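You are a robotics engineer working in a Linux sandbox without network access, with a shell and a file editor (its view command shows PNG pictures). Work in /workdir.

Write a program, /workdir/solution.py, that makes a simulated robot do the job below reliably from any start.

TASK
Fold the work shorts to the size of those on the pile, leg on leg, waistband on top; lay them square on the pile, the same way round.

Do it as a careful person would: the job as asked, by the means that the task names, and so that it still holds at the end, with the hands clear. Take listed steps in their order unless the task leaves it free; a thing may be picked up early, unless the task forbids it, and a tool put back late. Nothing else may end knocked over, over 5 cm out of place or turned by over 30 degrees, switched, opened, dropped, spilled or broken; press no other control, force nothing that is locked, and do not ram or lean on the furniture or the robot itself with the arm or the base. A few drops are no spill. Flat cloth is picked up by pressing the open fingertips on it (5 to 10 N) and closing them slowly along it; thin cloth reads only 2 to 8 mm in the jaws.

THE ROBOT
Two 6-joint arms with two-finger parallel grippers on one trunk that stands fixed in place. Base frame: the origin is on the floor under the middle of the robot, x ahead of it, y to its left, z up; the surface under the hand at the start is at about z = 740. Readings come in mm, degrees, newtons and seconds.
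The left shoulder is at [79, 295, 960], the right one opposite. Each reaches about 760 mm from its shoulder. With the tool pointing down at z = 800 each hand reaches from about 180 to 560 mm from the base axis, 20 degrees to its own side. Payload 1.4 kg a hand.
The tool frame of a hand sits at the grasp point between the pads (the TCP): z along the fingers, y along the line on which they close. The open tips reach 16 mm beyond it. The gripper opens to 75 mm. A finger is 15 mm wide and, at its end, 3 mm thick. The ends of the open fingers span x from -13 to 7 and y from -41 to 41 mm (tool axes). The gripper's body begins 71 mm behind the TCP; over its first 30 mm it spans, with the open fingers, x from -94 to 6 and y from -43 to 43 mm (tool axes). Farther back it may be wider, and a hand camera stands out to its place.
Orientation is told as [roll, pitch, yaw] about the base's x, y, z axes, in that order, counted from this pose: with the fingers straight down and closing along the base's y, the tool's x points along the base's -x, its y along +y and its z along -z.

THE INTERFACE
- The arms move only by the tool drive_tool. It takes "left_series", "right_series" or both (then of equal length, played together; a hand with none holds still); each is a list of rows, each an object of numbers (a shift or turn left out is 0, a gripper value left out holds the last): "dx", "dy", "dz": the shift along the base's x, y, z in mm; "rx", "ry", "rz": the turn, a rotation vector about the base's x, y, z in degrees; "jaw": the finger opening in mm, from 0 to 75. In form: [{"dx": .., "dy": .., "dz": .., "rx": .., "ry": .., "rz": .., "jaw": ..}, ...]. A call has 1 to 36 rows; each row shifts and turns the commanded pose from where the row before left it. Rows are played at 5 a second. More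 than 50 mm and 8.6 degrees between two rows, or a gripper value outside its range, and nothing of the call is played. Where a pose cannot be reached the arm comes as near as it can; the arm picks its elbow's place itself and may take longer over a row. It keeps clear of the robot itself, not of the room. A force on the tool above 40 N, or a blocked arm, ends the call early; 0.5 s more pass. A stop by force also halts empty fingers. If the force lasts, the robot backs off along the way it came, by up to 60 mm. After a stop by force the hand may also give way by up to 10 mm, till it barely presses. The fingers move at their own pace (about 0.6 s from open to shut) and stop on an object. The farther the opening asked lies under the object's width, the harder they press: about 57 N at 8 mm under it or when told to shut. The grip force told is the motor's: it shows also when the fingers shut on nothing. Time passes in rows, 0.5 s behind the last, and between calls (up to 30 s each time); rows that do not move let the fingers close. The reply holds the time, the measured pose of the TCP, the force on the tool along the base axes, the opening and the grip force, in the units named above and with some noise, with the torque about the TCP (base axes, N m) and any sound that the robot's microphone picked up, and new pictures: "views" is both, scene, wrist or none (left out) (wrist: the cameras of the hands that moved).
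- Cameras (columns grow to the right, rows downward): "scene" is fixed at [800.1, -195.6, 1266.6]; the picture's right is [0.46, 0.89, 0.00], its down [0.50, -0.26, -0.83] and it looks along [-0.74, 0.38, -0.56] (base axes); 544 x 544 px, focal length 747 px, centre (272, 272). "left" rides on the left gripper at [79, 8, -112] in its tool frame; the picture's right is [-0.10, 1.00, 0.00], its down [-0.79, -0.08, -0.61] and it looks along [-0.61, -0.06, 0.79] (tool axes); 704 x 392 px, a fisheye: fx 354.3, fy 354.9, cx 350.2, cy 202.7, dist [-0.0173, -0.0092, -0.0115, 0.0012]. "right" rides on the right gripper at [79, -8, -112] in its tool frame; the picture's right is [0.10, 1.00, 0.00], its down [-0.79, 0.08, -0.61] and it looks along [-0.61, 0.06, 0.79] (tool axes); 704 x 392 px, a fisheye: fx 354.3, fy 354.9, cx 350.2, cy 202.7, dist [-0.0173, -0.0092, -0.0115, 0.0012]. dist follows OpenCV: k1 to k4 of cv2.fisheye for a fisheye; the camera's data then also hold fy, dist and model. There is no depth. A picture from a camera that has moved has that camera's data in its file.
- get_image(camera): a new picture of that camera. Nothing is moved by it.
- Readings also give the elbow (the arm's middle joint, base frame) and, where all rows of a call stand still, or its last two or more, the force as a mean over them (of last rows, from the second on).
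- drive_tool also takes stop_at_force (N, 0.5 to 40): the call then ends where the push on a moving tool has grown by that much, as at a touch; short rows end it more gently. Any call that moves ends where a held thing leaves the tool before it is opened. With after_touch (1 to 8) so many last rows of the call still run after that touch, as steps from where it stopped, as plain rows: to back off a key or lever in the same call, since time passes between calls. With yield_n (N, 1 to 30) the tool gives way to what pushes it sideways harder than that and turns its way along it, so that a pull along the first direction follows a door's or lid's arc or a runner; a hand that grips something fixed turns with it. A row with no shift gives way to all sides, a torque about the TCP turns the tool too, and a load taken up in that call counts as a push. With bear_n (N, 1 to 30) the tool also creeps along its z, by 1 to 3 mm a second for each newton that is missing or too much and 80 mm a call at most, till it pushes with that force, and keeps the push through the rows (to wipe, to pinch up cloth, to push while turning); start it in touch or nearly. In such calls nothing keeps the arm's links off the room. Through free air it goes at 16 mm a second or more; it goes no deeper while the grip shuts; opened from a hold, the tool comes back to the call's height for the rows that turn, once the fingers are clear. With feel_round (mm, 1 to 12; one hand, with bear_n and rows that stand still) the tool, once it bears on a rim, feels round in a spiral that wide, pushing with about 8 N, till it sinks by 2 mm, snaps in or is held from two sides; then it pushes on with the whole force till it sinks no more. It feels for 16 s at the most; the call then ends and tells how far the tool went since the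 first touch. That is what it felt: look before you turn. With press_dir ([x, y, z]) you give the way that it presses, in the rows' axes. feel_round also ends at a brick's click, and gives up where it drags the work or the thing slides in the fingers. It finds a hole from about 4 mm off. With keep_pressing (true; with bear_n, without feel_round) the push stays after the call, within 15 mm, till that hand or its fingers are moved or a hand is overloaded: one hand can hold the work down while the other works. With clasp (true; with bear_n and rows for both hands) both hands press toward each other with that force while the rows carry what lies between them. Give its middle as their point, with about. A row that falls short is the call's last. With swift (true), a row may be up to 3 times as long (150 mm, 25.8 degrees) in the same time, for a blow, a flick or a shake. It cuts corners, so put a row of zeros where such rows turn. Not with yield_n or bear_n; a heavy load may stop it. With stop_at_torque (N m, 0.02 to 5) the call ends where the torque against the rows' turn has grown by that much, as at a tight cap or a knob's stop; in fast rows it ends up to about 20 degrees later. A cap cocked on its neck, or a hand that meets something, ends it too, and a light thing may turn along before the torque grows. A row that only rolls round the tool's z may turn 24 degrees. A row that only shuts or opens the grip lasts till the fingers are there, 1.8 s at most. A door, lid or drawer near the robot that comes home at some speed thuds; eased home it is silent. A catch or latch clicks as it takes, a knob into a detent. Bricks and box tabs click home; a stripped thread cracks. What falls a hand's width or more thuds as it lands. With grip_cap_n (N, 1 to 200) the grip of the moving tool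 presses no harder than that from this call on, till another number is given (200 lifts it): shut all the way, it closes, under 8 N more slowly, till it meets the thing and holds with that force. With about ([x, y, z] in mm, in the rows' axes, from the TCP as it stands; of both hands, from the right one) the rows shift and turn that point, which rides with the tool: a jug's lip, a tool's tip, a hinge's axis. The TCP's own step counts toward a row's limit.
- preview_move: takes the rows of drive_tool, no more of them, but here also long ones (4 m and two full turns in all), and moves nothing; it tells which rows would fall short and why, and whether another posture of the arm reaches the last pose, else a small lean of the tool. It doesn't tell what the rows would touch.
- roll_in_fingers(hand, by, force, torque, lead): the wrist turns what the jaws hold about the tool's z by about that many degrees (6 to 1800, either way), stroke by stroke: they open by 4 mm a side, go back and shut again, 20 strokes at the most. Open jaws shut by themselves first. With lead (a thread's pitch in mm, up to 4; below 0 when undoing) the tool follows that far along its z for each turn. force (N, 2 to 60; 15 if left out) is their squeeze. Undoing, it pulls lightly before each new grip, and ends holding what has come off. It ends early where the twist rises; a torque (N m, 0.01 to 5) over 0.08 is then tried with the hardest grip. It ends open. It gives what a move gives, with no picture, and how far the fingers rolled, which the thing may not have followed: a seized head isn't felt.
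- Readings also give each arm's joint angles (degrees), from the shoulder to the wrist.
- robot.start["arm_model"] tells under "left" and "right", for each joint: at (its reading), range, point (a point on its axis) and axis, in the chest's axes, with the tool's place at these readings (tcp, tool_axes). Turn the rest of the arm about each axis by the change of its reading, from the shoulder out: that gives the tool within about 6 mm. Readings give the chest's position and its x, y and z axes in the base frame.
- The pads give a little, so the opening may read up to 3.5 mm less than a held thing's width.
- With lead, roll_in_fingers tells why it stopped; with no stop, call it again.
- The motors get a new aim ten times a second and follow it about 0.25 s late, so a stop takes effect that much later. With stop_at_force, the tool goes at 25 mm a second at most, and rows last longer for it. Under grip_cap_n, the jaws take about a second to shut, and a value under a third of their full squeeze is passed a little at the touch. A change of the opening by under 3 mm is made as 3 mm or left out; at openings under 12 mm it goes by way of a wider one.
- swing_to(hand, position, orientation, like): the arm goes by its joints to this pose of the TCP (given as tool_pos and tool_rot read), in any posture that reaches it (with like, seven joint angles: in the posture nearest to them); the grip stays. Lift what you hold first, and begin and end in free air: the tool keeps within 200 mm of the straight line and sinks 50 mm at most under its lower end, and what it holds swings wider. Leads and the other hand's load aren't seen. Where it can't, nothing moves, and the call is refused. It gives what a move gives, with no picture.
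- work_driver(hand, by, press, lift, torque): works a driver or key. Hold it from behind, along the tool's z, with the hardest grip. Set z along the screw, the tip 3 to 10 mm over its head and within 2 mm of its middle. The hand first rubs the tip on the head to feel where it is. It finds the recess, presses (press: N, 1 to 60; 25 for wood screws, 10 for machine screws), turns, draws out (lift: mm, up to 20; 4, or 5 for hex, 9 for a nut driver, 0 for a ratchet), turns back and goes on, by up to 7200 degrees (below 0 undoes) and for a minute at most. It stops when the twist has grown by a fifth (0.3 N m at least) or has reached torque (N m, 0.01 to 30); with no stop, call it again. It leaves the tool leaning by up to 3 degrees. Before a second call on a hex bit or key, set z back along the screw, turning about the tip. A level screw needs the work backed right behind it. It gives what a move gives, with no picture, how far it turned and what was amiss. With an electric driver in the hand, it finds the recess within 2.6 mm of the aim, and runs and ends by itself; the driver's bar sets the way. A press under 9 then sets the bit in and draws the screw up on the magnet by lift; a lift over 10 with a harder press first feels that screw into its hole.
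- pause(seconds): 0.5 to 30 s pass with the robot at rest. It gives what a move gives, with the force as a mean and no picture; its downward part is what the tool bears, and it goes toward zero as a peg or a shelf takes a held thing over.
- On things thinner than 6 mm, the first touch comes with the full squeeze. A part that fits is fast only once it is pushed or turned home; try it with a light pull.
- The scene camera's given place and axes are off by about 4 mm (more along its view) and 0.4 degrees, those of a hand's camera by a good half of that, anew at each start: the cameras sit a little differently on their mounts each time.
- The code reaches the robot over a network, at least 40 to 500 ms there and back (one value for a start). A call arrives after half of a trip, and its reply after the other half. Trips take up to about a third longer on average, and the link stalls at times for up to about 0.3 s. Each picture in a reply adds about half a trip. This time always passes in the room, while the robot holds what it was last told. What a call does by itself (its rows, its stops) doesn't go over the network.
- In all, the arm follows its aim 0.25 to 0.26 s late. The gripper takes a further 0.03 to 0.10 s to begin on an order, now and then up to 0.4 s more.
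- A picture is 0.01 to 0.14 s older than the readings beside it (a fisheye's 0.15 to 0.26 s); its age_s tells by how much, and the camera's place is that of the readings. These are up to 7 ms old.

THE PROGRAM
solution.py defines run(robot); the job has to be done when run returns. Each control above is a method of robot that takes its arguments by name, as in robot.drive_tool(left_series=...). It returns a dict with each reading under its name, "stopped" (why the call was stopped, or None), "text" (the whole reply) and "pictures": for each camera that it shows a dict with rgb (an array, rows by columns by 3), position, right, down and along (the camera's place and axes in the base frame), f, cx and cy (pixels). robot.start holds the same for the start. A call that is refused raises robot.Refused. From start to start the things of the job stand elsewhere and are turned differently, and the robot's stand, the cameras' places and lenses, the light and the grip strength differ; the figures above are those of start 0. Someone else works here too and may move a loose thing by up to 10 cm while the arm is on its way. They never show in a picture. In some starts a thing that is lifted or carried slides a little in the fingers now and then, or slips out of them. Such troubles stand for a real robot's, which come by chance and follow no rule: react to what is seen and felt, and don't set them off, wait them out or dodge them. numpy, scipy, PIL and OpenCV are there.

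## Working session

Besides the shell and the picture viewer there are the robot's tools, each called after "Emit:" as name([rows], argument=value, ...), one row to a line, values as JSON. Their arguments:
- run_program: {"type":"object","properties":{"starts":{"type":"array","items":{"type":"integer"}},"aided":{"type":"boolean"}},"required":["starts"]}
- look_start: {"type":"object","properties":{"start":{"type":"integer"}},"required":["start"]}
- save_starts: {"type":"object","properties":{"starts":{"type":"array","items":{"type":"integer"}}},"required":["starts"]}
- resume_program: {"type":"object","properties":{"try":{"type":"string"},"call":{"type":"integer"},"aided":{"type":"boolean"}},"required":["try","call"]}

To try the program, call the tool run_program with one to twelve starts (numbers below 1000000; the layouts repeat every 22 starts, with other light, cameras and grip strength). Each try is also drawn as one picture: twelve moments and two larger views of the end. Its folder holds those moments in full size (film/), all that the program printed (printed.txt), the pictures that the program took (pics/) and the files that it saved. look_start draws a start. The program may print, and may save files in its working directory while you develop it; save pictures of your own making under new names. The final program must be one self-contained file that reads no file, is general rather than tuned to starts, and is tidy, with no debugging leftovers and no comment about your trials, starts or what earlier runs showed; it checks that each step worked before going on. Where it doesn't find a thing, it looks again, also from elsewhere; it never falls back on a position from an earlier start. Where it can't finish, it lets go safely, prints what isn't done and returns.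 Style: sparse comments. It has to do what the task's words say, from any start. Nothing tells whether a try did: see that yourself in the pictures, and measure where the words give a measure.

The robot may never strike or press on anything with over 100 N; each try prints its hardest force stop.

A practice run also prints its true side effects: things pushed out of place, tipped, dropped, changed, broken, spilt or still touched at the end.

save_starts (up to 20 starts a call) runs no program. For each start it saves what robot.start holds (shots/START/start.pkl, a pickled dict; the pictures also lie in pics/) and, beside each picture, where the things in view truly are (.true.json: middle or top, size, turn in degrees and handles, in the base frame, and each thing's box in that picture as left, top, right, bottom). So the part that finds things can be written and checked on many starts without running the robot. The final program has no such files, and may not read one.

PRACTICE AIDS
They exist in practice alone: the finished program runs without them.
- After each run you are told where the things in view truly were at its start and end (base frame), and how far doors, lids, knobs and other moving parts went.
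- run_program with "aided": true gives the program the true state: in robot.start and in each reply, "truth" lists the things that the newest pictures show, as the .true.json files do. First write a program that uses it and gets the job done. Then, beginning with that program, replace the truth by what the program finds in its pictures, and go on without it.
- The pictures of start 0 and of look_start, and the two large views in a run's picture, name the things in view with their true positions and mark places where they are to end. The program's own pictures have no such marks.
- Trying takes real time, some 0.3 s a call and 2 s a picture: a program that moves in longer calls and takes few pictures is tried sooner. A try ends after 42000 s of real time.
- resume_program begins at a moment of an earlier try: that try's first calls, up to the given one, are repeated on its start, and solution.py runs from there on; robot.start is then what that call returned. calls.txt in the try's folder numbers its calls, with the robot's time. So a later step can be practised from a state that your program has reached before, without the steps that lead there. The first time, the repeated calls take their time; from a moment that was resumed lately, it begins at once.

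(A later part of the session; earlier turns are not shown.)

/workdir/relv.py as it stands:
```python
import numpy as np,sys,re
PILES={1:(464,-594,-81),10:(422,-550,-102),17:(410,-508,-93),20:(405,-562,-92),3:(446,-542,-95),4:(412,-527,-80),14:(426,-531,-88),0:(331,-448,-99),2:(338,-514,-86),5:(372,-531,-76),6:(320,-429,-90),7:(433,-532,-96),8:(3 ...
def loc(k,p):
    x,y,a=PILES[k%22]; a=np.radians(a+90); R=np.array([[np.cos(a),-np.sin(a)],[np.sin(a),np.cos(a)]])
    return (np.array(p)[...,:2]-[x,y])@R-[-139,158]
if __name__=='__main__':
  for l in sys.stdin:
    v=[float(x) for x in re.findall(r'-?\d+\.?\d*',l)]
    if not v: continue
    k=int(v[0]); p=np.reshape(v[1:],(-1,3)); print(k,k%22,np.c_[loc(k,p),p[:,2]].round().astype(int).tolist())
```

```bash
cd /workdir && cat src/c_vision.py src/d_shape.py
```

```text
class Shot:
    """A picture with its camera; a hand's camera is kept relative to the tool."""

    TILE, MARGIN = 510, 50

    def __init__(self, picture, arm=None):
        self.rgb, self.lens, self.arm = picture["rgb"], picture, arm
        self.axes = Rotation.from_matrix(np.array([picture["right"], picture["down"], picture["along"]]).T).as_matrix()
        self.place = np.array(picture["position"], float)
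        if arm:
            tip, tool = arm.reading
            self.q = arm.q.copy()
            self.mount = tool.T @ (self.place - tip), tool.T @ self.axes
            self.place, self.axes = self.expected()
        red, green, blue = np.moveaxis(cv2.GaussianBlur(self.rgb.astype(np.float32), (0, 0), 0.8), -1, 0)
        hue = (blue - red) / (blue + red + 25)
        self.cloth = (hue > 0.13) & (green > red + 3)
        self.wood = (hue < -0.25) & (red > green + 8)
        self.bare = (hue < -0.1) & (red > blue + 22) & (red > green + 5) | self.wood
        self.hue = hue

    def expected(self):
        tip, tool = self.arm.true_chain(self.q)[:2]
        return tip + tool @ self.mount[0], tool @ self.mount[1]

    def bent(self, angle):
        return angle * np.polyval(np.r_[self.lens["dist"][::-1], 1], angle ** 2)

    def pixels(self, points):
        lens, local = self.lens, (points - self.place) @ self.axes
        if "dist" in lens:
            radius = np.hypot(local[..., 0], local[..., 1]) + 1e-9
            angle = np.arctan2(radius, local[..., 2])
            scale = np.where(angle < 1.02, self.bent(angle), 9) / radius
        else:
            scale = 1 / np.maximum(local[..., 2], 1)
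        focus = [lens["f"], lens.get("fy", lens["f"])]
        return local[..., :2] * scale[..., None] * focus + [lens["cx"], lens["cy"]] - 0.5

    def from_above(self, layer, grid, height):
        maps = self.pixels(np.dstack([grid, np.full(grid.shape[:2], height)])).astype(np.float32)
        return cv2.remap(layer.astype(np.float32), np.clip(maps, -9, 2000), None, cv2.INTER_LINEAR)

    def grain(self, wood, corner, cell):
        """The marks on one tile of the table: strength, place and look of each."""
        side = np.arange(-self.MARGIN, self.TILE + self.MARGIN) * cell
        grid = np.dstack(np.meshgrid(side, side, indexing="ij")) + corner
        if self.from_above(wood, grid[::8, ::8], TABLE).sum() < 20:
            return []
        wood = cv2.erode((self.from_above(wood, grid, TABLE) > 0.99).astype(np.float32), np.ones((7, 7)))
        shade = np.log(self.from_above(self.rgb[..., :2].mean(axis=2), grid, TABLE) + 10)
        total, weight = (cv2.GaussianBlur(layer, (0, 0), 14 / cell) for layer in (shade * wood, wood))
        grain = np.clip(128 + 500 * (shade - total / (weight + 1e-6)) * wood, 0, 255).astype(np.uint8)
        inner = cv2.erode(wood, np.ones((9, 9))) * np.pad(np.ones((self.TILE, self.TILE)), self.MARGIN)
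        keys, looks = cv2.SIFT_create(1000, contrastThreshold=0.02).detectAndCompute(grain, inner.astype(np.uint8))
        return [np.r_[key.response, np.array(key.pt[::-1]) * cell + grid[0, 0], TABLE, looks[i]]
                for i, key in enumerate(keys)]

    def find_marks(self):
        """Grain marks of the table, as rays in the camera's axes."""
        rise = self.place[2] - TABLE
        cell = np.clip(1.2 * rise / self.lens["f"], 0.6, 1.3)
        wood = ndimage.binary_closing(self.wood, iterations=2)
        corners = np.arange(-1.5, 1) * self.TILE * cell
        marks = np.reshape([mark for x in corners for y in corners
                            for mark in self.grain(wood, self.place[:2] + [x, y], cell)], (-1, 132))
        marks = marks[np.abs(marks[:, 1:3] - self.place[:2]).max(axis=1) < min(2.6 * rise, 750)]
        marks = marks[np.argsort(-marks[:, 0])[:1500]]
        rays = (marks[:, 1:4] - self.place) @ self.axes
        self.rays, self.looks = rays / np.linalg.norm(rays, axis=1, keepdims=True), marks[:, 4:].astype(np.float32)


def on_table(rays, place, axes, height=TABLE):
    rays = rays @ axes.T
    return place + rays * ((height - place[2]) / np.minimum(rays[:, 2:], -0.02))


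def shared_marks(a, b):
    if min(len(a.rays), len(b.rays)) < 8:
        return None
    spots_a, spots_b = (on_table(s.rays, s.place, s.axes)[:, :2] for s in (a, b))
    unlike = (a.looks ** 2).sum(1)[:, None] + (b.looks ** 2).sum(1) - 2 * a.looks @ b.looks.T
    best = unlike.argmin(axis=1)
    two = np.partition(unlike, 1, axis=1)[:, :2]
    i = np.flatnonzero((two[:, 0] < 0.72 * two[:, 1]) & (np.linalg.norm(spots_a - spots_b[best], axis=1) < 200))
    i = i[np.unique(np.round(spots_b[best[i]]), axis=0, return_index=True)[1]]
    if len(i) < 8:
        return None
    _, agree = cv2.estimateAffine2D(spots_a[i], spots_b[best[i]], ransacReprojThreshold=6.0)
    i = i[agree.ravel() > 0]
    if len(i) < 8:
        return None
    i = i[::len(i) // 40 + 1]
    return a.rays[i], b.rays[best[i]]


def mark_terms(shot, rays):
    """Where the rays meet the table, how that changes with the camera's pose, and a pixel's size there."""
    spots = on_table(rays, shot.place, shot.axes)
    reach = spots - shot.place
    slide = np.zeros((len(rays), 2, 3))
    slide[:, :, :2], slide[:, :, 2] = np.eye(2), -reach[:, :2] / reach[:, 2:]
    change = np.concatenate([slide, np.radians(np.cross(reach[:, None], slide))], axis=2)
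    return spots[:, :2], change, (reach ** 2).sum(axis=1) / -reach[:, 2] / shot.lens["f"]


def adjust(shots, links, arms=()):
    """Fits these shots' poses and these arms' joint offsets, so that shared marks coincide."""
    column = {id(thing): slice(6 * i, 6 * i + 6) for i, thing in enumerate([*shots, *arms])}
    told = {id(shot): (shot.place, shot.axes) for shot in shots}
    leeway = np.array([0.7, 0.6, 2.0, 5.0, 2.0, 3.0])
    size = 6 * len(column)
    for scale in (60, 20, 6, 2, 1, 1):
        normal, pull = np.zeros((size, size)), np.zeros(size)

        def add(miss, *parts):
            parts = [(column[id(thing)], jac) for thing, jac in parts if id(thing) in column]
            for i, first in parts:
                pull[i] += first.T @ miss
                for j, second in parts:
                    normal[i, j] += first.T @ second

        for a, b, rays_a, rays_b in links:
            (spots_a, jac_a, pixel_a), (spots_b, jac_b, pixel_b) = mark_terms(a, rays_a), mark_terms(b, rays_b)
            weight = 1 / np.hypot(np.hypot(pixel_a, pixel_b), np.linalg.norm(spots_a - spots_b, axis=1) / scale)
            weight = 1.5 * np.repeat(weight, 2)[:, None]
            add((spots_a - spots_b).ravel() * weight[:, 0],
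                (a, jac_a.reshape(-1, 6) * weight), (b, -jac_b.reshape(-1, 6) * weight))
        trust = np.diag([1 / 3, 1 / 3, 1 / 3, 2.5, 2.5, 2.5])
        for shot in shots:
            place, axes = shot.expected() if shot.arm else told[id(shot)]
            parts = [(shot, trust)]
            if shot.arm:
                tip, _, jacobian = shot.arm.true_chain(shot.q)
                jacobian[:3] = np.radians(jacobian[:3] + np.cross(jacobian[3:].T, place - tip).T)
                parts.append((shot.arm, -trust @ jacobian))
            add(trust @ np.r_[shot.place - place, turn_vector(shot.axes @ axes.T)], *parts)
        for arm in arms:
            add(arm.offsets / leeway, (arm, np.diag(1 / leeway)))
        step = -np.linalg.solve(normal, pull)
        for shot in shots:
            change = step[column[id(shot)]]
            shot.place, shot.axes = shot.place + change[:3], turn(change[3:]) @ shot.axes
        for arm in arms:
            arm.set_offsets(arm.offsets + step[column[id(arm)]])


class Eyes:
    """Ties all pictures, and with them both arms, to the grain of the table."""

    def __init__(self, body):
        self.body, self.anchors = body, []

    def shots(self):
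        shots = [Shot(picture, self.body.arms.get(name)) for name, picture in self.body.reply["pictures"].items()]
        for shot in shots:
            shot.find_marks()
        return shots

    def calibrate(self, shots):
        pairs = [(a, b, shared_marks(a, b)) for i, a in enumerate(shots) for b in shots[:i]]
        links = [(a, b, *marks) for a, b, marks in pairs if marks]
        adjust(shots, links, self.body.arms.values())
        self.anchors = [shot for shot in shots if sum(len(link[2]) for link in links if shot in link[:2]) > 40]

    def locate(self, shot):
        pairs = [(other, shared_marks(shot, other)) for other in self.anchors]
        links = [(shot, other, *marks) for other, marks in pairs if marks]
        adjust([shot], links)
        return shot


CELL = 2.0
GRID = np.dstack(np.meshgrid(np.arange(60, 950, CELL), np.arange(-950, 700, CELL), indexing="ij"))


def cloth_map(shots, height=TABLE + 4):
    """For each cell of the table, how blue it looks, and whether it was seen at all."""
    votes, total = np.zeros(GRID.shape[:2]), np.zeros(GRID.shape[:2])
    for shot in shots:
        clear = cv2.morphologyEx((shot.cloth | shot.bare).astype(np.uint8), cv2.MORPH_CLOSE, np.ones((7, 7)))
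        clear = cv2.erode(cv2.morphologyEx(clear, cv2.MORPH_OPEN, np.ones((9, 9))), np.ones((5, 5)))
        layers = shot.from_above(np.dstack([clear * np.clip((shot.hue + 0.08) / 0.3, -1, 1), clear]), GRID, height)
        rise = shot.place[2] - height
        far = ((GRID - shot.place[:2]) ** 2).sum(axis=2) + rise ** 2
        weight = (rise ** 2 / far) ** 3 * (shot.lens["f"] / max(rise, 250)) ** 2
        votes += weight * layers[..., 0]
        total += weight * layers[..., 1]
    seen = total > 0.004
    return np.where(seen, votes / np.maximum(total, 1e-9), 0), seen


def table_end(shots):
    """The y at which the wood ends on the right; a wall may stand there."""
    grid = GRID[100:370:3, GRID[0, :, 1] < -500]
    steps = 0
    for shot in shots:
        hue, seen = np.moveaxis(shot.from_above(np.dstack([shot.hue, shot.hue < -0.03]), grid, TABLE), -1, 0)
        hue, seen = ndimage.uniform_filter1d(hue, 7), ndimage.minimum_filter1d(seen, 7) > 0.99
        steps = steps + (np.clip(hue[:, :-8] - hue[:, 8:], -0.1, 0.1) * seen[:, :-8] * seen[:, 8:]).sum(axis=0)
    return grid[0, 4 + np.argmax(ndimage.gaussian_filter1d(steps, 3)), 1] if steps.max() > 7 else -np.inf


def border(piece, bare):
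    return GRID[(piece & ndimage.binary_dilation(bare)) | (bare & ndimage.binary_dilation(piece))]


def patches(blue, seen):
    """Each piece of cloth, largest first: its cells, and the seen points of its outline."""
    mask = (blue > 0).astype(np.uint8)
    cores, count = ndimage.label(cv2.distanceTransform(mask, cv2.DIST_L2, 5) > 35 / CELL)
    if not count:
        return []
    away, nearest = ndimage.distance_transform_edt(cores == 0, return_indices=True)
    owner = cores[tuple(nearest)] * mask * (away < 70 / CELL)
    found = [(GRID[owner == label], border(owner == label, seen & (blue <= 0))) for label in range(1, count + 1)]
    return sorted(found, key=lambda piece: -len(piece[0]))


class Frame:
    """Axes on the table: u runs toward the waistband, v to its left."""

    def __init__(self, origin, yaw):
        self.origin, self.yaw = np.array(origin, float), float(yaw)

    def world(self, points):
        return self.origin + np.asarray(points, float) @ spin(self.yaw).T

    def local(self, points):
        return (np.asarray(points, float)[..., :2] - self.origin) @ spin(self.yaw)

    def at(self, u, v, height=0.0):
        return np.r_[self.world([u, v]), TABLE + height]


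class Shorts:
    """The shorts lying open; the frame starts midway between the hems."""

    def __init__(self, cells, rim):
        self.flat = False
        if len(rim) < 500:
            return
        frame, even = self.mirror_line(cells.mean(axis=0), rim)
        u, v = frame.local(cells).T
        if u[np.abs(v) < 10].sum() < 0:
            frame.yaw = wrap(frame.yaw + 180)
        u, v = frame.local(rim).T
        hems, waist = u[(u < u.min() + 25) & (np.abs(v) > 60)], u[(u > u.max() - 30) & (np.abs(v) < 120)]
        middle = u[np.abs(v) < 5]
        if even < 0.5 or not (len(hems) and len(waist) and len(middle)):
            return
        hem = np.median(hems)
        self.flat, self.frame = True, Frame(frame.world([hem, 0]), frame.yaw)
        self.rim, self.length, self.crotch = self.frame.local(rim), np.median(waist) - hem, middle.min() - hem
        rows = [(u, np.abs(self.rim[np.abs(self.rim[:, 0] - u) < 6, 1])) for u in np.arange(15, self.length - 12, 10)]
        self.sides = np.array([(u, np.median(v[v > v.max() - 25])) for u, v in rows if len(v)])

    @staticmethod
    def mirror_line(centre, rim):
        """The line about which the rim is most alike, and the share of it that has a mirror image."""
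        tree, few = cKDTree(rim), rim[::4]

        def lopsided(x):
            frame = Frame(centre + spin(x[0]) @ [0, x[1]], x[0])
            return tree.query(frame.world(frame.local(few) * [1, -1]))[0]

        yaw = min(np.arange(-90, 90, 3.0), key=lambda a: np.minimum(lopsided([a, 0]), 30).mean())
        best = minimize(lambda x: np.log1p((lopsided(x) / 3) ** 2).mean(), [yaw, 0], method="Nelder-Mead",
                        options={"initial_simplex": [[yaw, 0], [yaw + 2, 0], [yaw, 6]], "xatol": 0.05}).x
        return Frame(centre + spin(best[0]) @ [0, best[1]], best[0]), np.mean(lopsided(best) < 8)

    def half_width(self, u):
        return np.interp(u, *self.sides.T)

    def between_legs(self, u):
        """Middle and width of the gap between the legs."""
        v = self.rim[(np.abs(self.rim[:, 0] - u) < 8) & (np.abs(self.rim[:, 1]) < 100), 1]
        return (v.mean(), 2 * v.std()) if len(v) > 8 else (0.0, 0.0)


def fit_outline(outline, rim, frame):
    """The frame near the given one that lays a known outline on the seen rim, and the share that fits."""
    tree, rim = cKDTree(outline), rim[::3]
    x = np.r_[frame.origin, frame.yaw]
    for scale in (25, 4):
        fit = least_squares(lambda x: tree.query(Frame(x[:2], x[2]).local(rim))[0], x, loss="cauchy",
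                            f_scale=scale, x_scale=[1, 1, 0.2], max_nfev=40)
        x = fit.x
    return Frame(x[:2], x[2]), np.mean(fit.fun < 15)


class Pile:
    """The pile as folded shorts; the frame starts where the cross fold meets the centre seam."""

    def __init__(self, shorts, shots, centre, earlier=None):
        self.shorts, self.width, self.centre = shorts, shorts.half_width(0), centre
        self.length, self.height = (earlier.length, earlier.height) if earlier else (0.58 * shorts.length, TABLE + 20)
        self.found = False
        centres = [cells.mean(axis=0) for cells, _ in patches(*cloth_map(shots, self.height))]
        if centres:
            self.centre = min(centres, key=lambda other: np.linalg.norm(other - centre))
            sights = self.sights(shots)
            self.found = len(sights[0]) > 100 and self.fit(sights, 1 if earlier else 40) > (0.45 if earlier else 0.8)

    def fit(self, sights, size_leeway):
        """Fits place, turn, length and height to the rim; gives the share of its round that matches."""
        def misses(x):
            self.centre, (self.length, self.height) = x[:2].copy(), x[3:]
            self.frame = Frame(Frame(x[:2], x[2]).world([-self.length / 2, self.width / 2]), wrap(x[2]))
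            return np.minimum(*(self.beyond(self.rim(sights, height)) for height in (TABLE + 4, self.height)))

        def refined(x, leeway, scale):
            return least_squares(misses, x, bounds=(x - leeway, x + leeway), loss="cauchy", f_scale=scale,
                                 x_scale=[1, 1, 0.3, 1, 1], max_nfev=40)

        seeds = [np.r_[self.centre, yaw, self.length, self.height] for yaw in range(-180, 180, 45)]
        rough = min((refined(seed, [120, 120, 40, 1, 1], 12) for seed in seeds), key=lambda result: result.cost)
        close = np.abs(misses(refined(rough.x, [30, 30, 15, size_leeway, size_leeway], 3).x)) < 10
        around = heading((self.rim(sights, self.height)[close] - self.centre).T)
        return len(np.unique(around // 10)) / 36 if close.mean() > 0.75 else 0

    def sights(self, shots):
        """Points of the cloth's rim near the pile, each with the camera that saw it."""
        points, cameras = [], []
        for shot in shots:
            blue, seen = cloth_map([shot], self.height)
            rim = border(blue > 0, seen & (blue <= 0))
            rim = rim[np.linalg.norm(rim - self.centre, axis=1) < 250][::3]
            points.append(np.c_[rim, np.full(len(rim), self.height)])
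            cameras.append(np.tile(shot.place, (len(rim), 1)))
        return np.vstack(points), np.vstack(cameras)

    @staticmethod
    def rim(sights, height):
        points, cameras = sights
        return (cameras + (points - cameras) * (height - cameras[:, 2:]) / (points - cameras)[:, 2:])[:, :2]

    def beyond(self, points):
        """How far points lie outside the pile's outline."""
        u, v = self.frame.local(points).T
        legs = self.shorts.length - self.length
        return np.minimum(np.max([-u, u - self.length, v, -v - self.shorts.half_width(legs + u)], axis=0),
                          np.max([-u, u - legs, v, -v - self.shorts.half_width(legs - u)], axis=0))

    def overhang(self, shots):
        """How far cloth on top of the pile reaches beyond its near, far, left and right edges."""
        points = self.frame.local(self.rim(self.sights(shots), self.height + 20))
        if len(points) < 100:
            return None
        (near, right), (far, left) = np.percentile(points, [2, 98], axis=0)
        return np.array([-near, far - self.length, left, -right - self.width])
```

```bash
cd /workdir && cat src/b_arm.py; cat src/dev.py; cat mk.sh
```

```text
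class Arm:
    """Kinematics of one arm; places are those of the point between the fingertips."""

    JOINTS = [0, 1, 3, 4, 5, 6]
    SQUARE = np.array([0.0, 0.0, 90.0, 90.0, 90.0, 0.0])
    MIDDLE = np.array([0.0, 20.0, 95.0, 65.0, 90.0, 0.0])
    STIFFNESS = np.radians([80.0, 80.0, 80.0, 10.0, 10.0, 10.0])

    def __init__(self, hand, start):
        model = start["arm_model"][hand]
        origin, axes = np.array(start["chest position"]), np.array(start["chest axes"])
        self.hand = hand
        self.limits = np.array(model["range"])[self.JOINTS].T + [[2], [-2]]
        self.zero = np.array(model["at"])[self.JOINTS]
        self.points = origin + np.array(model["point"])[self.JOINTS] @ axes
        self.axes = np.array(model["axis"])[self.JOINTS] @ axes
        self.axes /= np.linalg.norm(self.axes, axis=1, keepdims=True)
        self.tool = Rotation.from_matrix((np.array(model["tool_axes"]) @ axes).T).as_matrix()
        self.tip = origin + np.array(model["tcp"]) @ axes + TIP * self.tool[:, 2]
        self.tip, self.tool, self.points, self.axes = self.links(self.SQUARE)
        self.zero = self.SQUARE
        self.base = self.points[0, :2]
        self.middle_jacobian = self.chain(self.MIDDLE)[2][:3]
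        self.set_offsets(np.zeros(6))
        self.wall, self.shut = -np.inf, False
        self.read(start)
        self.reset()

    def set_offsets(self, offsets):
        """Errors of the joint readings; the tool's place reads true in the middle of the arm's range."""
        (p0, r0, _), (p1, r1, _) = self.chain(self.MIDDLE), self.chain(self.MIDDLE + offsets)
        self.offsets, self.shift = offsets, p0 - p1 - TIP * (r0 - r1)[:, 2]

    def read(self, reply):
        self.q = np.array(reply[self.hand + "_joint angles"])[self.JOINTS]
        axes = Rotation.from_euler("xyz", reply[self.hand + "_tool_rot"], degrees=True).as_matrix() @ DOWN
        self.reading = reply[self.hand + "_tool_pos"] + TIP * axes[:, 2], axes
        self.width = reply[self.hand + "_width"]

    def holds(self, least=1.0):
        return self.shut and self.width > least

    def reset(self):
        self.goal, self.command, self.lead = self.q.copy(), self.q.copy(), np.zeros(6)
        self.push = np.zeros(3)

    def links(self, q):
        rot, shift, points, axes = np.eye(3), np.zeros(3), [], []
        for point, axis, angle in zip(self.points, self.axes, q - self.zero):
            points.append(rot @ point + shift)
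            axes.append(rot @ axis)
            step = turn(axis * angle)
            shift = shift + rot @ (point - step @ point)
            rot = rot @ step
        return rot @ self.tip + shift, rot @ self.tool, np.array(points), np.array(axes)

    def chain(self, q):
        tip, tool, points, axes = self.links(q)
        return tip, tool, np.vstack([np.cross(axes, tip - points).T, axes.T])

    def true_chain(self, q):
        """The true pose at these readings, and how it changes with the offsets."""
        tip, tool, jacobian = self.chain(q + self.offsets)
        jacobian[:3] -= self.middle_jacobian
        return tip + self.shift, tool, jacobian

    def pose(self):
        return self.true_chain(self.q)[:2]

    def aimed(self):
        return self.true_chain(self.goal)[:2]

    def solve(self, place, axes):
        """Joint readings for each of these tool axes at a place, and the room left to their limits."""
        shoulder, elbow, wrist = self.points[1:4]
        cross = np.r_[self.points[5, :2], self.points[4, 2]]
        turned = np.reshape(axes, (-1, 3, 3)) @ self.tool.T
        x, y, z = (place - self.shift + turned @ (cross - self.tip) - np.r_[self.base, shoulder[2]]).T
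        sweep = np.arctan2(y, x)
        local = Rotation.from_rotvec(np.outer(-sweep, UP)) * Rotation.from_matrix(turned)
        pitch, side, twist = local.as_euler("YXZ").T
        drop = (wrist - cross)[2] * np.exp(1j * pitch)
        span = z + 1j * (np.hypot(x, y) + self.base[0] - shoulder[0]) + drop
        upper, fore = [v[2] + 1j * v[0] for v in (elbow - shoulder, wrist - elbow)]
        a, b, c = abs(upper), abs(fore), np.abs(span)
        lift = np.angle(span / upper) - np.arccos(np.clip((a * a + c * c - b * b) / (2 * a * c), -1, 1))
        bend = np.angle(span / fore) + np.arccos(np.clip((b * b + c * c - a * a) / (2 * b * c), -1, 1))
        senses = self.axes.sum(axis=1).round()
        turns = np.c_[sweep, lift, bend - lift, pitch - bend, side, twist] - senses * np.radians(self.offsets)
        q = self.SQUARE + senses * np.degrees(turns)
        span = upper * np.exp(1j * turns[:, 1]) + fore * np.exp(1j * (turns[:, 1] + turns[:, 2]))
        out = (span.imag + shoulder[0] - self.base[0]) * np.exp(1j * turns[:, 0])
        to_beam = from_beam(np.c_[out.real, out.imag, span.real] + np.r_[self.base, shoulder[2]])
        to_wall = self.base[1] + y + np.minimum(drop.imag * np.sin(sweep), 0) - self.wall
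        room = np.c_[q - self.limits[0], self.limits[1] - q, (a + b - 1 - c) / 2, c - 60,
                     (to_beam - 56) / 2, (to_wall - 100) / 3]
        return q, room.min(axis=1)

    @staticmethod
    def hand_balls(place, axes, width):
        half = width / 2
        balls = np.array([[84, 0, -144, 26], [-42, 0, -178, 42], [-42, 0, -130, 40]] + [
            [x, side * y, z, r] for side in (1, -1)
            for x, y, z, r in ([-5, 30 + 0.45 * half, -85, 20], [-78, 35 + 0.7 * half, -90, 14], [-4, half, -12, 18])])
        return place + balls[:, :3] @ np.swapaxes(axes, -1, -2), balls[:, 3], balls[:, 2] < -50

    def clearance(self, place, axes, width, table=TABLE):
        """Room between the hand and the robot's beam, the arm's foot or the table."""
        centres, radii, high = self.hand_balls(place, axes, width)
        foot = np.linalg.norm(centres[..., :2] - self.base, axis=-1) - np.where(centres[..., 2] > 850, 85, 0)
        below = np.where(high, centres[..., 2] - table + 8, np.inf)
        return np.min(np.min([from_beam(centres), foot, below], axis=0) - radii, axis=-1)

    def balls(self, q, width):
        tip, tool, points, _ = self.links(q)
        centres, radii, _ = self.hand_balls(tip, tool, width)
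        bones = np.linspace(points[1:4], points[2:5], 8).reshape(-1, 3)
        return np.vstack([centres, bones]), np.r_[radii, np.full(len(bones), 38)]

    def poses_like(self, place, yaw, lean, roll=0.0, width=0.0, costs=(1.0, 1.0, 1.0), rise=0.0):
        """Reachable tool axes at this place with their joint readings, nearest to the given angles first."""
        steps = np.arange(-60, 61, 4.0), np.arange(-39, 82, 3.0) - 3 * round(lean / 3), np.arange(-48, 49, 6.0)
        more = np.stack(np.meshgrid(*[s if c else [0.0] for s, c in zip(steps, costs)]), axis=-1).reshape(-1, 3)
        axes = aim(*(more[np.argsort(np.linalg.norm(more * costs, axis=1))] + [yaw, lean, roll]).T)
        good = True
        for spot in (place + rise * UP, place)[not rise:]:
            joints, room = self.solve(spot, axes)
            good &= (room > 5) & (self.clearance(spot, axes, width) > 8)
        for tool, q in zip(axes[good], joints[good]):
            # The robot keeps clear of itself by its command, which lies lower while the hand presses.
            commands = (self.links(self.pushing(q, -force * UP))[:2] for force in (0, 12))
            if all(self.clearance(*command, width, table=0) > 1 for command in commands):
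                yield tool, q

    def pose_like(self, place, *angles, **options):
        place = np.asarray(place, float)
        for axes, _ in self.poses_like(place, *angles, **options):
            return place, axes
        raise Trouble(f"the {self.hand} hand cannot reach {np.round(place)}")

    def joints_for(self, place, axes):
        """Joint readings for a pose; where that is out of reach, the tool turns as little as it must."""
        q, room = self.solve(np.asarray(place, float), axes)
        if room[0] < 0:
            q, _ = self.solve(*self.pose_like(place, *angles_of(axes)))
        return q[0]

    def lag(self, q):
        """How far friction keeps each joint behind its command; it grows with the weight carried."""
        tip, _, points, _ = self.links(q)
        arm, hand = np.linalg.norm(np.diff([points[1, :2], points[3, :2], tip[:2]], axis=0), axis=1)
        return np.array([0.35, arm / 380, 0.85, 0.55 + hand / 300, 0.65, 0.65])

    def pushing(self, q, force):
        return q + self.chain(q)[2][:3].T @ force / 1000 / self.STIFFNESS

    def row_to(self, q, push):
        """The row that takes the joints to q, led through their friction and pushing with a force."""
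        if np.any(q != self.goal):
            lag = self.lag(q)
            self.lead = np.clip(self.lead + 4 * (q - self.goal), -lag, lag)
        command = self.pushing(q, push) + self.lead
        (p0, r0, _), (p1, r1, _) = self.chain(self.command), self.chain(command)
        self.goal, self.command, self.push = q, command, push
        return np.r_[p1 - TIP * r1[:, 2] - p0 + TIP * r0[:, 2], turn_vector(r1 @ r0.T)]


class Body:
    def __init__(self, robot):
        self.robot = robot
        self.arms = {hand: Arm(hand, robot.start) for hand in HANDS}
        self.reply = robot.start

    def gap(self, joints, width=0.0):
        """Room between the two arms at these joint readings."""
        (a, size_a), (b, size_b) = [self.arms[hand].balls(joints[hand], width) for hand in HANDS]
        return np.min(np.linalg.norm(a[:, None] - b, axis=2) - size_a[:, None] - size_b)

    def pair_like(self, left, right, **options):
        """Poses near two wishes (place and angles); the left hand turns as far as the room between the arms needs."""
        pose = self.arms["right"].pose_like(*right, **options)
        beside = self.arms["right"].joints_for(*pose)
        for axes, q in islice(self.arms["left"].poses_like(*left, **options), 600):
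            if self.gap({"left": q, "right": beside}) > 54:
                return {"left": (left[0], axes), "right": pose}
        return {"left": self.arms["left"].pose_like(*left, **options), "right": pose}

    def read(self, reply):
        self.reply = reply
        for arm in self.arms.values():
            arm.read(reply)

    def drive(self, series, **options):
        self.read(self.robot.drive_tool(**{hand + "_series": rows for hand, rows in series.items()}, **options))
        if not self.reply["stopped"] and "out of reach" not in self.reply["text"]:
            return True
        for hand in HANDS if self.reply["stopped"] else series:
            self.arms[hand].reset()
            if not self.reply["stopped"]:
                self.stay(hand)
        return False

    def stay(self, hand):
        """Makes the measured pose the commanded one, as a stop does."""
        with suppress(self.robot.Refused):
            self.robot.swing_to(hand=hand, position=self.reply[hand + "_tool_pos"],
                                orientation=self.reply[hand + "_tool_rot"], like=self.reply[hand + "_joint angles"])

    def send(self, paths, push, jaw=None, views="none", rest=0):
        """Drives joint paths of equal length; tells whether they ran to their end."""
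        steps = {}
        for hand, path in paths.items():
            arm = self.arms[hand]
            forces = np.linspace(arm.push, push[hand], len(path) + 1)[1:]
            steps[hand] = np.array([arm.row_to(q, force) for q, force in zip(path, forces)])
        sizes = [np.maximum(np.linalg.norm(s[:, :3], axis=1) / 49, np.linalg.norm(s[:, 3:], axis=1) / 8.5)
                 for s in steps.values()]
        parts = np.maximum(np.ceil(np.max(sizes, axis=0)), 1).astype(int)
        series = {}
        for hand, rows in steps.items():
            rows = np.vstack([np.repeat(rows / parts[:, None], parts, axis=0), np.zeros((rest, 6))])
            series[hand] = [dict(zip(("dx", "dy", "dz", "rx", "ry", "rz"), row)) for row in rows.tolist()]
            if jaw is not None:
                series[hand][0]["jaw"] = float(jaw)
        total = parts.sum() + rest
        return all(self.drive({hand: rows[i:i + 36] for hand, rows in series.items()},
                              views=views if i + 36 >= total else "none") for i in range(0, total, 36))

    def play(self, paths, push=None, **options):
        """Plays joint paths to their end while the hands' push goes over to the given force."""
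        if any(self.arms[hand].true_chain(q)[0][2] < TABLE - 12 for hand, path in paths.items() for q in path):
            raise Trouble("a planned move would run into the table")
        push = {hand: self.arms[hand].push if push is None else push for hand in paths}
        for _ in range(3):
            if self.send(paths, push, **options):
                return
            if self.reply["stopped"] and "left the tool" not in self.reply["stopped"]:
                raise Trouble(self.reply["stopped"])
            away = sum(np.abs(np.array(path) - self.arms[hand].q).sum(axis=1) for hand, path in paths.items())
            paths = {hand: path[min(away.argmin() + 1, len(path) - 1):] for hand, path in paths.items()
                     if not self.near_enough(hand, path[-1])}
            if not paths:
                return
        raise Trouble("the arms fall short of a planned move")

    def near_enough(self, hand, goal):
        """Whether an arm that can go no farther has all but arrived."""
        arm = self.arms[hand]
        stuck = f"{hand} hand out of reach" in self.reply["text"]
        return stuck and np.linalg.norm(arm.pose()[0] - arm.true_chain(goal)[0]) < 25

    def move(self, *stages, step=25.0, **options):
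        """Straight moves of the fingertips through stages, each a dict of hand: (place, axes)."""
        paths = {hand: [arm.goal] for hand, arm in self.arms.items() if any(hand in stage for stage in stages)}
        for stage in stages:
            legs, count = {}, 1
            for hand, path in paths.items():
                arm = self.arms[hand]
                end = arm.joints_for(*stage[hand]) if hand in stage else path[-1]
                (p0, r0, _), (p1, r1, _) = arm.true_chain(path[-1]), arm.true_chain(end)
                legs[hand] = np.r_[path[-1], p0], np.r_[end, p1]
                size = max(np.linalg.norm(p1 - p0) / step, np.linalg.norm(turn_vector(r1 @ r0.T)) / 6.5)
                count = max(count, int(size) + 1)
            for hand, leg in legs.items():
                for state in np.linspace(*leg, count + 1)[1:]:
                    q, room = self.arms[hand].solve(state[6:], self.arms[hand].true_chain(state[:6])[1])
                    paths[hand].append(q[0] if room[0] >= 0 else state[:6])
        self.play({hand: path[1:] for hand, path in paths.items()}, **options)

    def swing(self, goals, **options):
        """A move by the joints, for free air."""
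        ends = {hand: self.arms[hand].joints_for(*pose) for hand, pose in goals.items()}
        count = 1
        for hand, end in ends.items():
            arm = self.arms[hand]
            poses = [arm.chain(q) for q in np.linspace(arm.goal, end, 5)]
            for a, b in zip(poses, poses[1:]):
                size = max(np.linalg.norm(b[0] - a[0]) / 42, np.linalg.norm(turn_vector(b[1] @ a[1].T)) / 7.5)
                count = max(count, int(4 * size) + 1)
        self.play({h: np.linspace(self.arms[h].goal, end, count + 1)[1:] for h, end in ends.items()}, **options)

    def settle(self, hands, within=3.0):
        """Leads joints that friction has left short of their goal the rest of the way."""
        arms = [self.arms[hand] for hand in hands]
        if all(np.linalg.norm(arm.pose()[0] - arm.aimed()[0]) < within for arm in arms):
            return
        for arm in arms:
            short = arm.goal - arm.q
            wanted = np.where(short * arm.lead > 0, arm.lead + short, 0.8 * np.sign(short) * arm.lag(arm.q))
            arm.lead = np.where(np.abs(short) > 0.2, wanted, arm.lead)
        self.play({arm.hand: [arm.goal] for arm in arms})

    def press(self, hands, force):
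        self.play({hand: [self.arms[hand].goal] * 3 for hand in hands}, push=-force * UP)

    def jaws(self, hands, widths, tries=3):
        for hand in hands:
            self.arms[hand].shut = widths[-1] == 0
        for _ in range(tries):
            if self.drive({hand: [{"jaw": float(width)} for width in widths] for hand in hands}):
                return True
            widths = widths[-1:]
        return False

    def let_go(self):
        """Sets down what the hands hold, opens them and lifts them clear."""
        holding = [arm for arm in self.arms.values() if arm.holds()]
        if holding:
            balls = [arm.hand_balls(*arm.pose(), arm.width) for arm in holding]
            drop = max(min((centres[:, 2] - radii).min() for centres, radii, _ in balls) - TABLE - 40, 0)
            self.drive({arm.hand: [{"dz": -float(drop) / 15}] * 15 for arm in holding}, stop_at_force=25)
        self.jaws(HANDS, [40])
        low = [hand for hand, arm in self.arms.items() if arm.pose()[0][2] < TABLE + 150]
        if low:
            self.drive({hand: [{"dz": 20}] * 6 for hand in low})


import time, pickle, os, re, builtins
np.set_printoptions(precision=1,suppress=True,linewidth=200)
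def print(*a,**k):
    with open('out.txt','a') as f: builtins.print(*a,file=f)
def which(): return int(re.search(r'start(\d+)',os.getcwd())[1])
DEV=dict(n=0,t0=time.time(),log=[],truth=None,pile=None,call=0)
def dev_keep(r,body=None):
    if r.get('pictures'):
        pickle.dump(dict(body.reply if body else {},**r),open(f"rep{DEV['call']:03d}.pkl",'wb'))
    for t in r.get('truth') or []:
        if t.get('name')=='work shorts': DEV['truth']=t; print('   T',np.int32(t['own_corners']).tolist(),'neck',np.int32(t['neck']),'top',t['top_z'],'open',t['lies_open'])
        elif t['centre'][2]>756: DEV['pile']=t
_drive=Body.drive; _init=Body.__init__
def dev_init(s,robot):
    _init(s,robot); dev_keep(robot.start)
def dev_drive(s,series,**o):
    st={h:(s.arms[h].goal.copy(),s.arms[h].command.copy(),s.arms[h].push.copy()) for h in HANDS}
    ok=_drive(s,series,**o); r=s.reply; DEV['call']+=1
    print(f"#{DEV['call']} t {r['t']} real {time.time()-DEV['t0']:.0f} rows {len(next(iter(series.values())))} gap {s.gap({h:a.q for h,a in s.arms.items()},max(a.width for a in s.arms.values())):.0f}",(r['stopped'] or '')[:150])
    for h in series:
        a=s.arms[h]; p,R=a.pose(); g,G,_=a.true_chain(st[h][0])
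        print(f"    {h[0]} {p} err{p-g}{turn_vector(R@G.T)} F{r[h+'_contact_force']} w{r[h+'_width']} g{r[h+'_finger_force']}")
    for l in r['text'].split('\n'):
        if 'reach' in l or 'sound' in l or 'heard' in l: print('    !!',l[:220])
    DEV['log'].append(dict({k:v for k,v in r.items() if k!='pictures'},st=st,series=series,o=o)); pickle.dump(DEV['log'],open('log.pkl','wb'))
    dev_keep(r)
    return ok
Body.drive=dev_drive; Body.__init__=dev_init
def final_look(j,poses):
    S=[]
    for g in poses:
        j.body.swing({h:j.arms[h].pose_like(*v,width=75) for h,v in g.items()},jaw={h:14 for h in g},views='both',rest=1); S+=j.look()
    return S
def mosaic(shots,name,height=TABLE+6):
    G=np.dstack(np.meshgrid(np.arange(850,100,-1.),np.arange(500,-850,-1.),indexing='ij'))
    acc=np.zeros(G.shape[:2]+(3,)); tot=np.zeros(G.shape[:2])
    for s in shots:
        clear=cv2.morphologyEx((s.cloth|s.wood).astype(np.uint8),cv2.MORPH_CLOSE,np.ones((11,11)))
        clear=cv2.erode(cv2.morphologyEx(clear,cv2.MORPH_OPEN,np.ones((9,9))),np.ones((5,5)))
        rise=s.place[2]-height; far=((G-s.place[:2])**2).sum(2)+rise**2
        w=s.from_above(clear,G,height)*(rise**2/far)**14
        acc+=w[...,None]*s.from_above(s.rgb,G,height); tot+=w
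    im=(acc/np.maximum(tot,1e-300)[...,None]).astype(np.uint8)[...,::-1].copy()
    for x in range(200,850,100):
        for y in range(-800,500,100): cv2.circle(im,(500-y,850-x),2,(0,255,255) if y else (0,0,255),-1)
    cv2.imwrite(name,im)
def resumed(robot,d,call):
    d='/workdir/runs/'+d; now=robot.start
    def load(n): return pickle.load(open(f'{d}/rep{n:03d}.pkl','rb'))
    class R:
        start=load(0)
        def __getattr__(s,n): return getattr(robot,n)
    j=Job(R()); shots=[]
    for n in range(4):
        r=load(n)
        for a in j.arms.values(): a.read(r)
        shots+=j.eyes.shots(r)
    j.eyes.calibrate(shots); j.first=shots
    L=pickle.load(open(d+'/log.pkl','rb'))[call-1]
    for h,a in j.arms.items():
        a.read(now); a.goal,a.command,a.push=L['st'][h]
    j.body.reply=now; dev_keep({'truth':L.get('truth')}); DEV['call']=call
    return j
def rel():
    T=DEV['pile']; psi=T['yaw']+90; Q=Frame(Frame(T['centre'][:2],psi).world([-139,158]),psi)
    print('REL',Q.local(np.array(DEV['truth']['own_corners']+[DEV['truth']['neck']])).round().astype(int).tolist(),DEV['truth']['top_z'],'C',Q.local(np.array(DEV['truth']['corners'])).round().astype(int).tolist(),T['centre'],T['yaw'])
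    return Q
cat src/[a-e]_*.py src/dev.py exp.py > solution.py; date
```

```bash
cd /workdir && ls runs/046_start458 runs/046_start458/film runs/048_start441 && cut -c1-200 runs/046_start458/calls.txt | tail -62; cat runs/046_start458/printed.txt | tail -5; cat exp.py | head -40
```

```text
runs/046_start458:
calls.txt
film
film.png
pics
printed.txt
solution.py

runs/046_start458/film:
00_0s.png
01_24s.png
02_40s.png
03_56s.png
04_67s.png
05_85s.png
06_104s.png
07_124s.png
08_146s.png
09_166s.png
10_214s.png
11_231s.png

runs/048_start441:
calls.txt
film
film.png
pics
printed.txt
solution.py
24 66.0 s drive_tool
25 67.1 s drive_tool
26 68.3 s drive_tool
27 69.7 s drive_tool
28 70.8 s drive_tool
29 73.1 s drive_tool
30 78.6 s drive_tool
31 85.0 s drive_tool
32 86.3 s drive_tool
33 88.8 s drive_tool
34 89.5 s drive_tool
35 90.7 s drive_tool
36 91.9 s drive_tool
37 95.2 s drive_tool
38 96.6 s drive_tool
39 98.3 s drive_tool
40 100.8 s drive_tool
41 101.8 s drive_tool
42 102.6 s drive_tool
43 103.7 s drive_tool
44 104.9 s drive_tool
45 108.3 s drive_tool
46 109.9 s drive_tool
47 115.8 s drive_tool
48 117.9 s drive_tool
49 120.8 s drive_tool
50 124.3 s drive_tool
51 125.7 s drive_tool
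52 127.8 s drive_tool
53 130.7 s drive_tool
54 136.7 s drive_tool
55 145.7 s drive_tool
56 149.1 s drive_tool
57 154.8 s drive_tool
58 156.1 s drive_tool
59 160.1 s drive_tool
60 160.9 s drive_tool
61 162.3 s drive_tool
62 163.4 s drive_tool
63 166.2 s drive_tool
64 167.5 s drive_tool
65 173.7 s drive_tool
66 180.7 s drive_tool
67 184.3 s drive_tool
68 187.3 s drive_tool
69 191.6 s drive_tool
70 192.9 s drive_tool
71 195.4 s drive_tool
72 200.9 s drive_tool
73 203.5 s drive_tool
74 204.5 s drive_tool
75 206.2 s drive_tool
76 207.2 s drive_tool
77 209.1 s drive_tool
78 210.1 s drive_tool
79 212.1 s drive_tool
80 214.4 s drive_tool
81 216.7 s drive_tool
82 220.5 s drive_tool
83 222.7 s drive_tool
84 225.9 s drive_tool
85 230.8 s drive_tool
The shorts are folded and lie on the pile.
VAR={}
def after(name,f):
    g=getattr(Job,name)
    def h(s,*a,**k):
        print('>>',name)
        try: r=g(s,*a,**k)
        except Trouble:
            if name in('inspect','find_halved'): f(s,None)
            raise
        f(s,r); return r
    setattr(Job,name,h)
def tr(F):
    T=DEV['truth']
    return (F.local(np.array(T['own_corners']+[T['neck']])).round().astype(int).tolist(),T['top_z']) if T else ''
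_fo=fit_outline
def fit_outline(*a):
    r=_fo(*a); DEV['share']=r[1]; return r
_lp=Landing.plan
def lp(s,line,swung,start,*a):
    _lp(s,line,swung,start,*a); DEV['plan']=s
    s.info=line.origin, wrap(line.yaw - s.frame.yaw), start - s.home, *(np.array(s.way_home(start,0)) - s.home)
_ss=Landing.skew_seen
def ss(s,shots,hand,skew):
    r=_ss(s,shots,hand,skew); t=''
    if DEV['truth'] and DEV['pile']:
        T=DEV['truth']; c=Frame(s.frame.world(hand),DEV['pile']['yaw']+90).local(np.array(T['own_corners']+[T['neck']]))
        t=np.array([heading(c[:2].mean(0))+18.5,heading(c[2:4].mean(0))-15.5,heading(c[4])-46.5]); t=np.r_[t@[.25,.35,.4],t]
    print('WATCH',DEV['call'],hand-s.home,'reckoned %.1f seen %.1f now %.1f'%(skew,skew+(r-skew)/.75,r),'true',t,*(np.array(s.way_home(hand,r))-s.home)); return r
Landing.skew_seen=ss
Landing.plan=lp
_ov=Pile.overhang
def ov(s,shots):
    DEV['shots']=shots; DEV['out']=_ov(s,shots); return DEV['out']
Pile.overhang=ov
_pf=Pile.fit
def pf(s,*a):
    s.cover=_pf(s,*a); return s.cover
Pile.fit=pf
def d_look(s,r): DEV['S']=r
def d_open(s,r):
```

```bash
cd /workdir && time python3 ends3.py runs/046_* && ls *.py | tr '\n' ' '; cat t70.py
```

```text
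devlib.py dry.py ends.py ends2.py ends3.py exp.py exp_013.py exp_019.py exp_C.py exp_half.py exp_hem.py exp_main.py geo.py kin.py mont.py off.py relv.py sheet.py solution.py solution_041.py solution_044.py solution_045.py solution_046.py t1.py t10.py t11.py t12.py t13.py t14.py t15.py t16.py t17.py t18.py t19.py t2.py t20.py t21.py t22.py t23.py t24.py t25.py t26.py t27.py t28.py t29.py t3.py t30.py t31.py t32.py t33.py t34.py t35.py t36.py t37.py t38.py t39.py t4.py t40.py t41.py t42.py t43.py t44.py t45.py t46.py t47.py t48.py t49.py t5.py t50.py t51.py t52.py t53.py t54.py t55.py t55b.py t56.py t57.py t58.py t59.py t6.py t60.py t61.py t62.py t63.py t64.py t65.py t66.py t67.py t68.py t69.py t7.py t70.py t71.py t72.py t73.py t74.py t75.py t76.py t77.py t8.py t9.py tidy.py # replay an unaided run from its pics (no arm readings): pose of each shot adjusted freely
import sys,json,glob,pickle
src=''.join(open(f).read() for f in sorted(glob.glob('src/[a-e]_*.py')))
exec(src)
exec(open('src/dev.py').read().split('def mosaic')[1].split('def resume')[0].join(['def mosaic','']).split('\ndef ')[0])
np.set_printoptions(precision=1,suppress=True,linewidth=200)
def replay(d):
    k=int(d.split('start')[1])%22
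    st=pickle.load(open(f'shots/{k}/start.pkl','rb'))
    class R: start=st
    job=Job(R)
    def shots(n):
        out=[]
        for f in sorted(glob.glob(f'{d}/pics/{n:03d}_*.json')):
            j=json.load(open(f)); j['rgb']=cv2.imread(f[:-4]+'png')[...,::-1].copy(); name=f.split('_')[-1][:-5]
            arm=job.arms.get(name)
            if arm:
                arm.read(st); s0=Shot(st['pictures'][name],arm)
                A=Rotation.from_matrix(np.array([j['right'],j['down'],j['along']]).T).as_matrix()
                tool=A@s0.mount[1].T; tip=np.array(j['position'])-tool@s0.mount[0]
                o=arm.offsets; arm.set_offsets(np.zeros(6)); arm.q=arm.solve(tip,tool)[0][0]; arm.set_offsets(o); arm.reading=tip,tool
            s=Shot(j,arm); s.find_marks(); out.append(s)
        return out
    S=sum((shots(n) for n in range(4)),[])
    job.eyes.calibrate(S)
    return job,S,lambda *ns:[job.eyes.locate(s) for n in ns for s in shots(n)]
if __name__=='__main__':
    job,S,get=replay('runs/044_start386')
    print([a.offsets for a in job.arms.values()])
    job.shorts=None; job.find_open(S); shorts=job.shorts
    H=get(52,53); mosaic(H,'tmp/a.png')
    blue,seen=cloth_map(H)
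    pieces=patches(blue,seen)
    half=Frame(Frame([245,110],26).world([-62,60]),21)
    seam=np.arange(shorts.crotch,shorts.length); outline=np.vstack([shorts.rim[shorts.rim[:,1]<0],np.c_[seam,0*seam]])
    centre=half.world(outline.mean(0)); cells,rim=min(pieces,key=lambda p:np.linalg.norm(p[0].mean(0)-centre))
    half,share=fit_outline(outline,rim,Frame(half.origin+cells.mean(0)-centre,half.yaw))
    u,v=half.local(rim).T; uu=u[np.abs(v+110)<50]
    print(half.origin,half.yaw,share,np.percentile(uu,[20,80]),(uu<240).sum(),(uu>240).sum())
    im=cv2.imread('tmp/a.png')
    for x,y in rim: cv2.circle(im,(int(500-y),int(850-x)),1,(0,0,255),-1)
    for x,y in half.world(outline): im[int(850-x),int(500-y)]=(0,255,0)
    cv2.imwrite('tmp/a.png',im)
real	1m16.043s
user	2m7.546s
sys	0m22.255s
```

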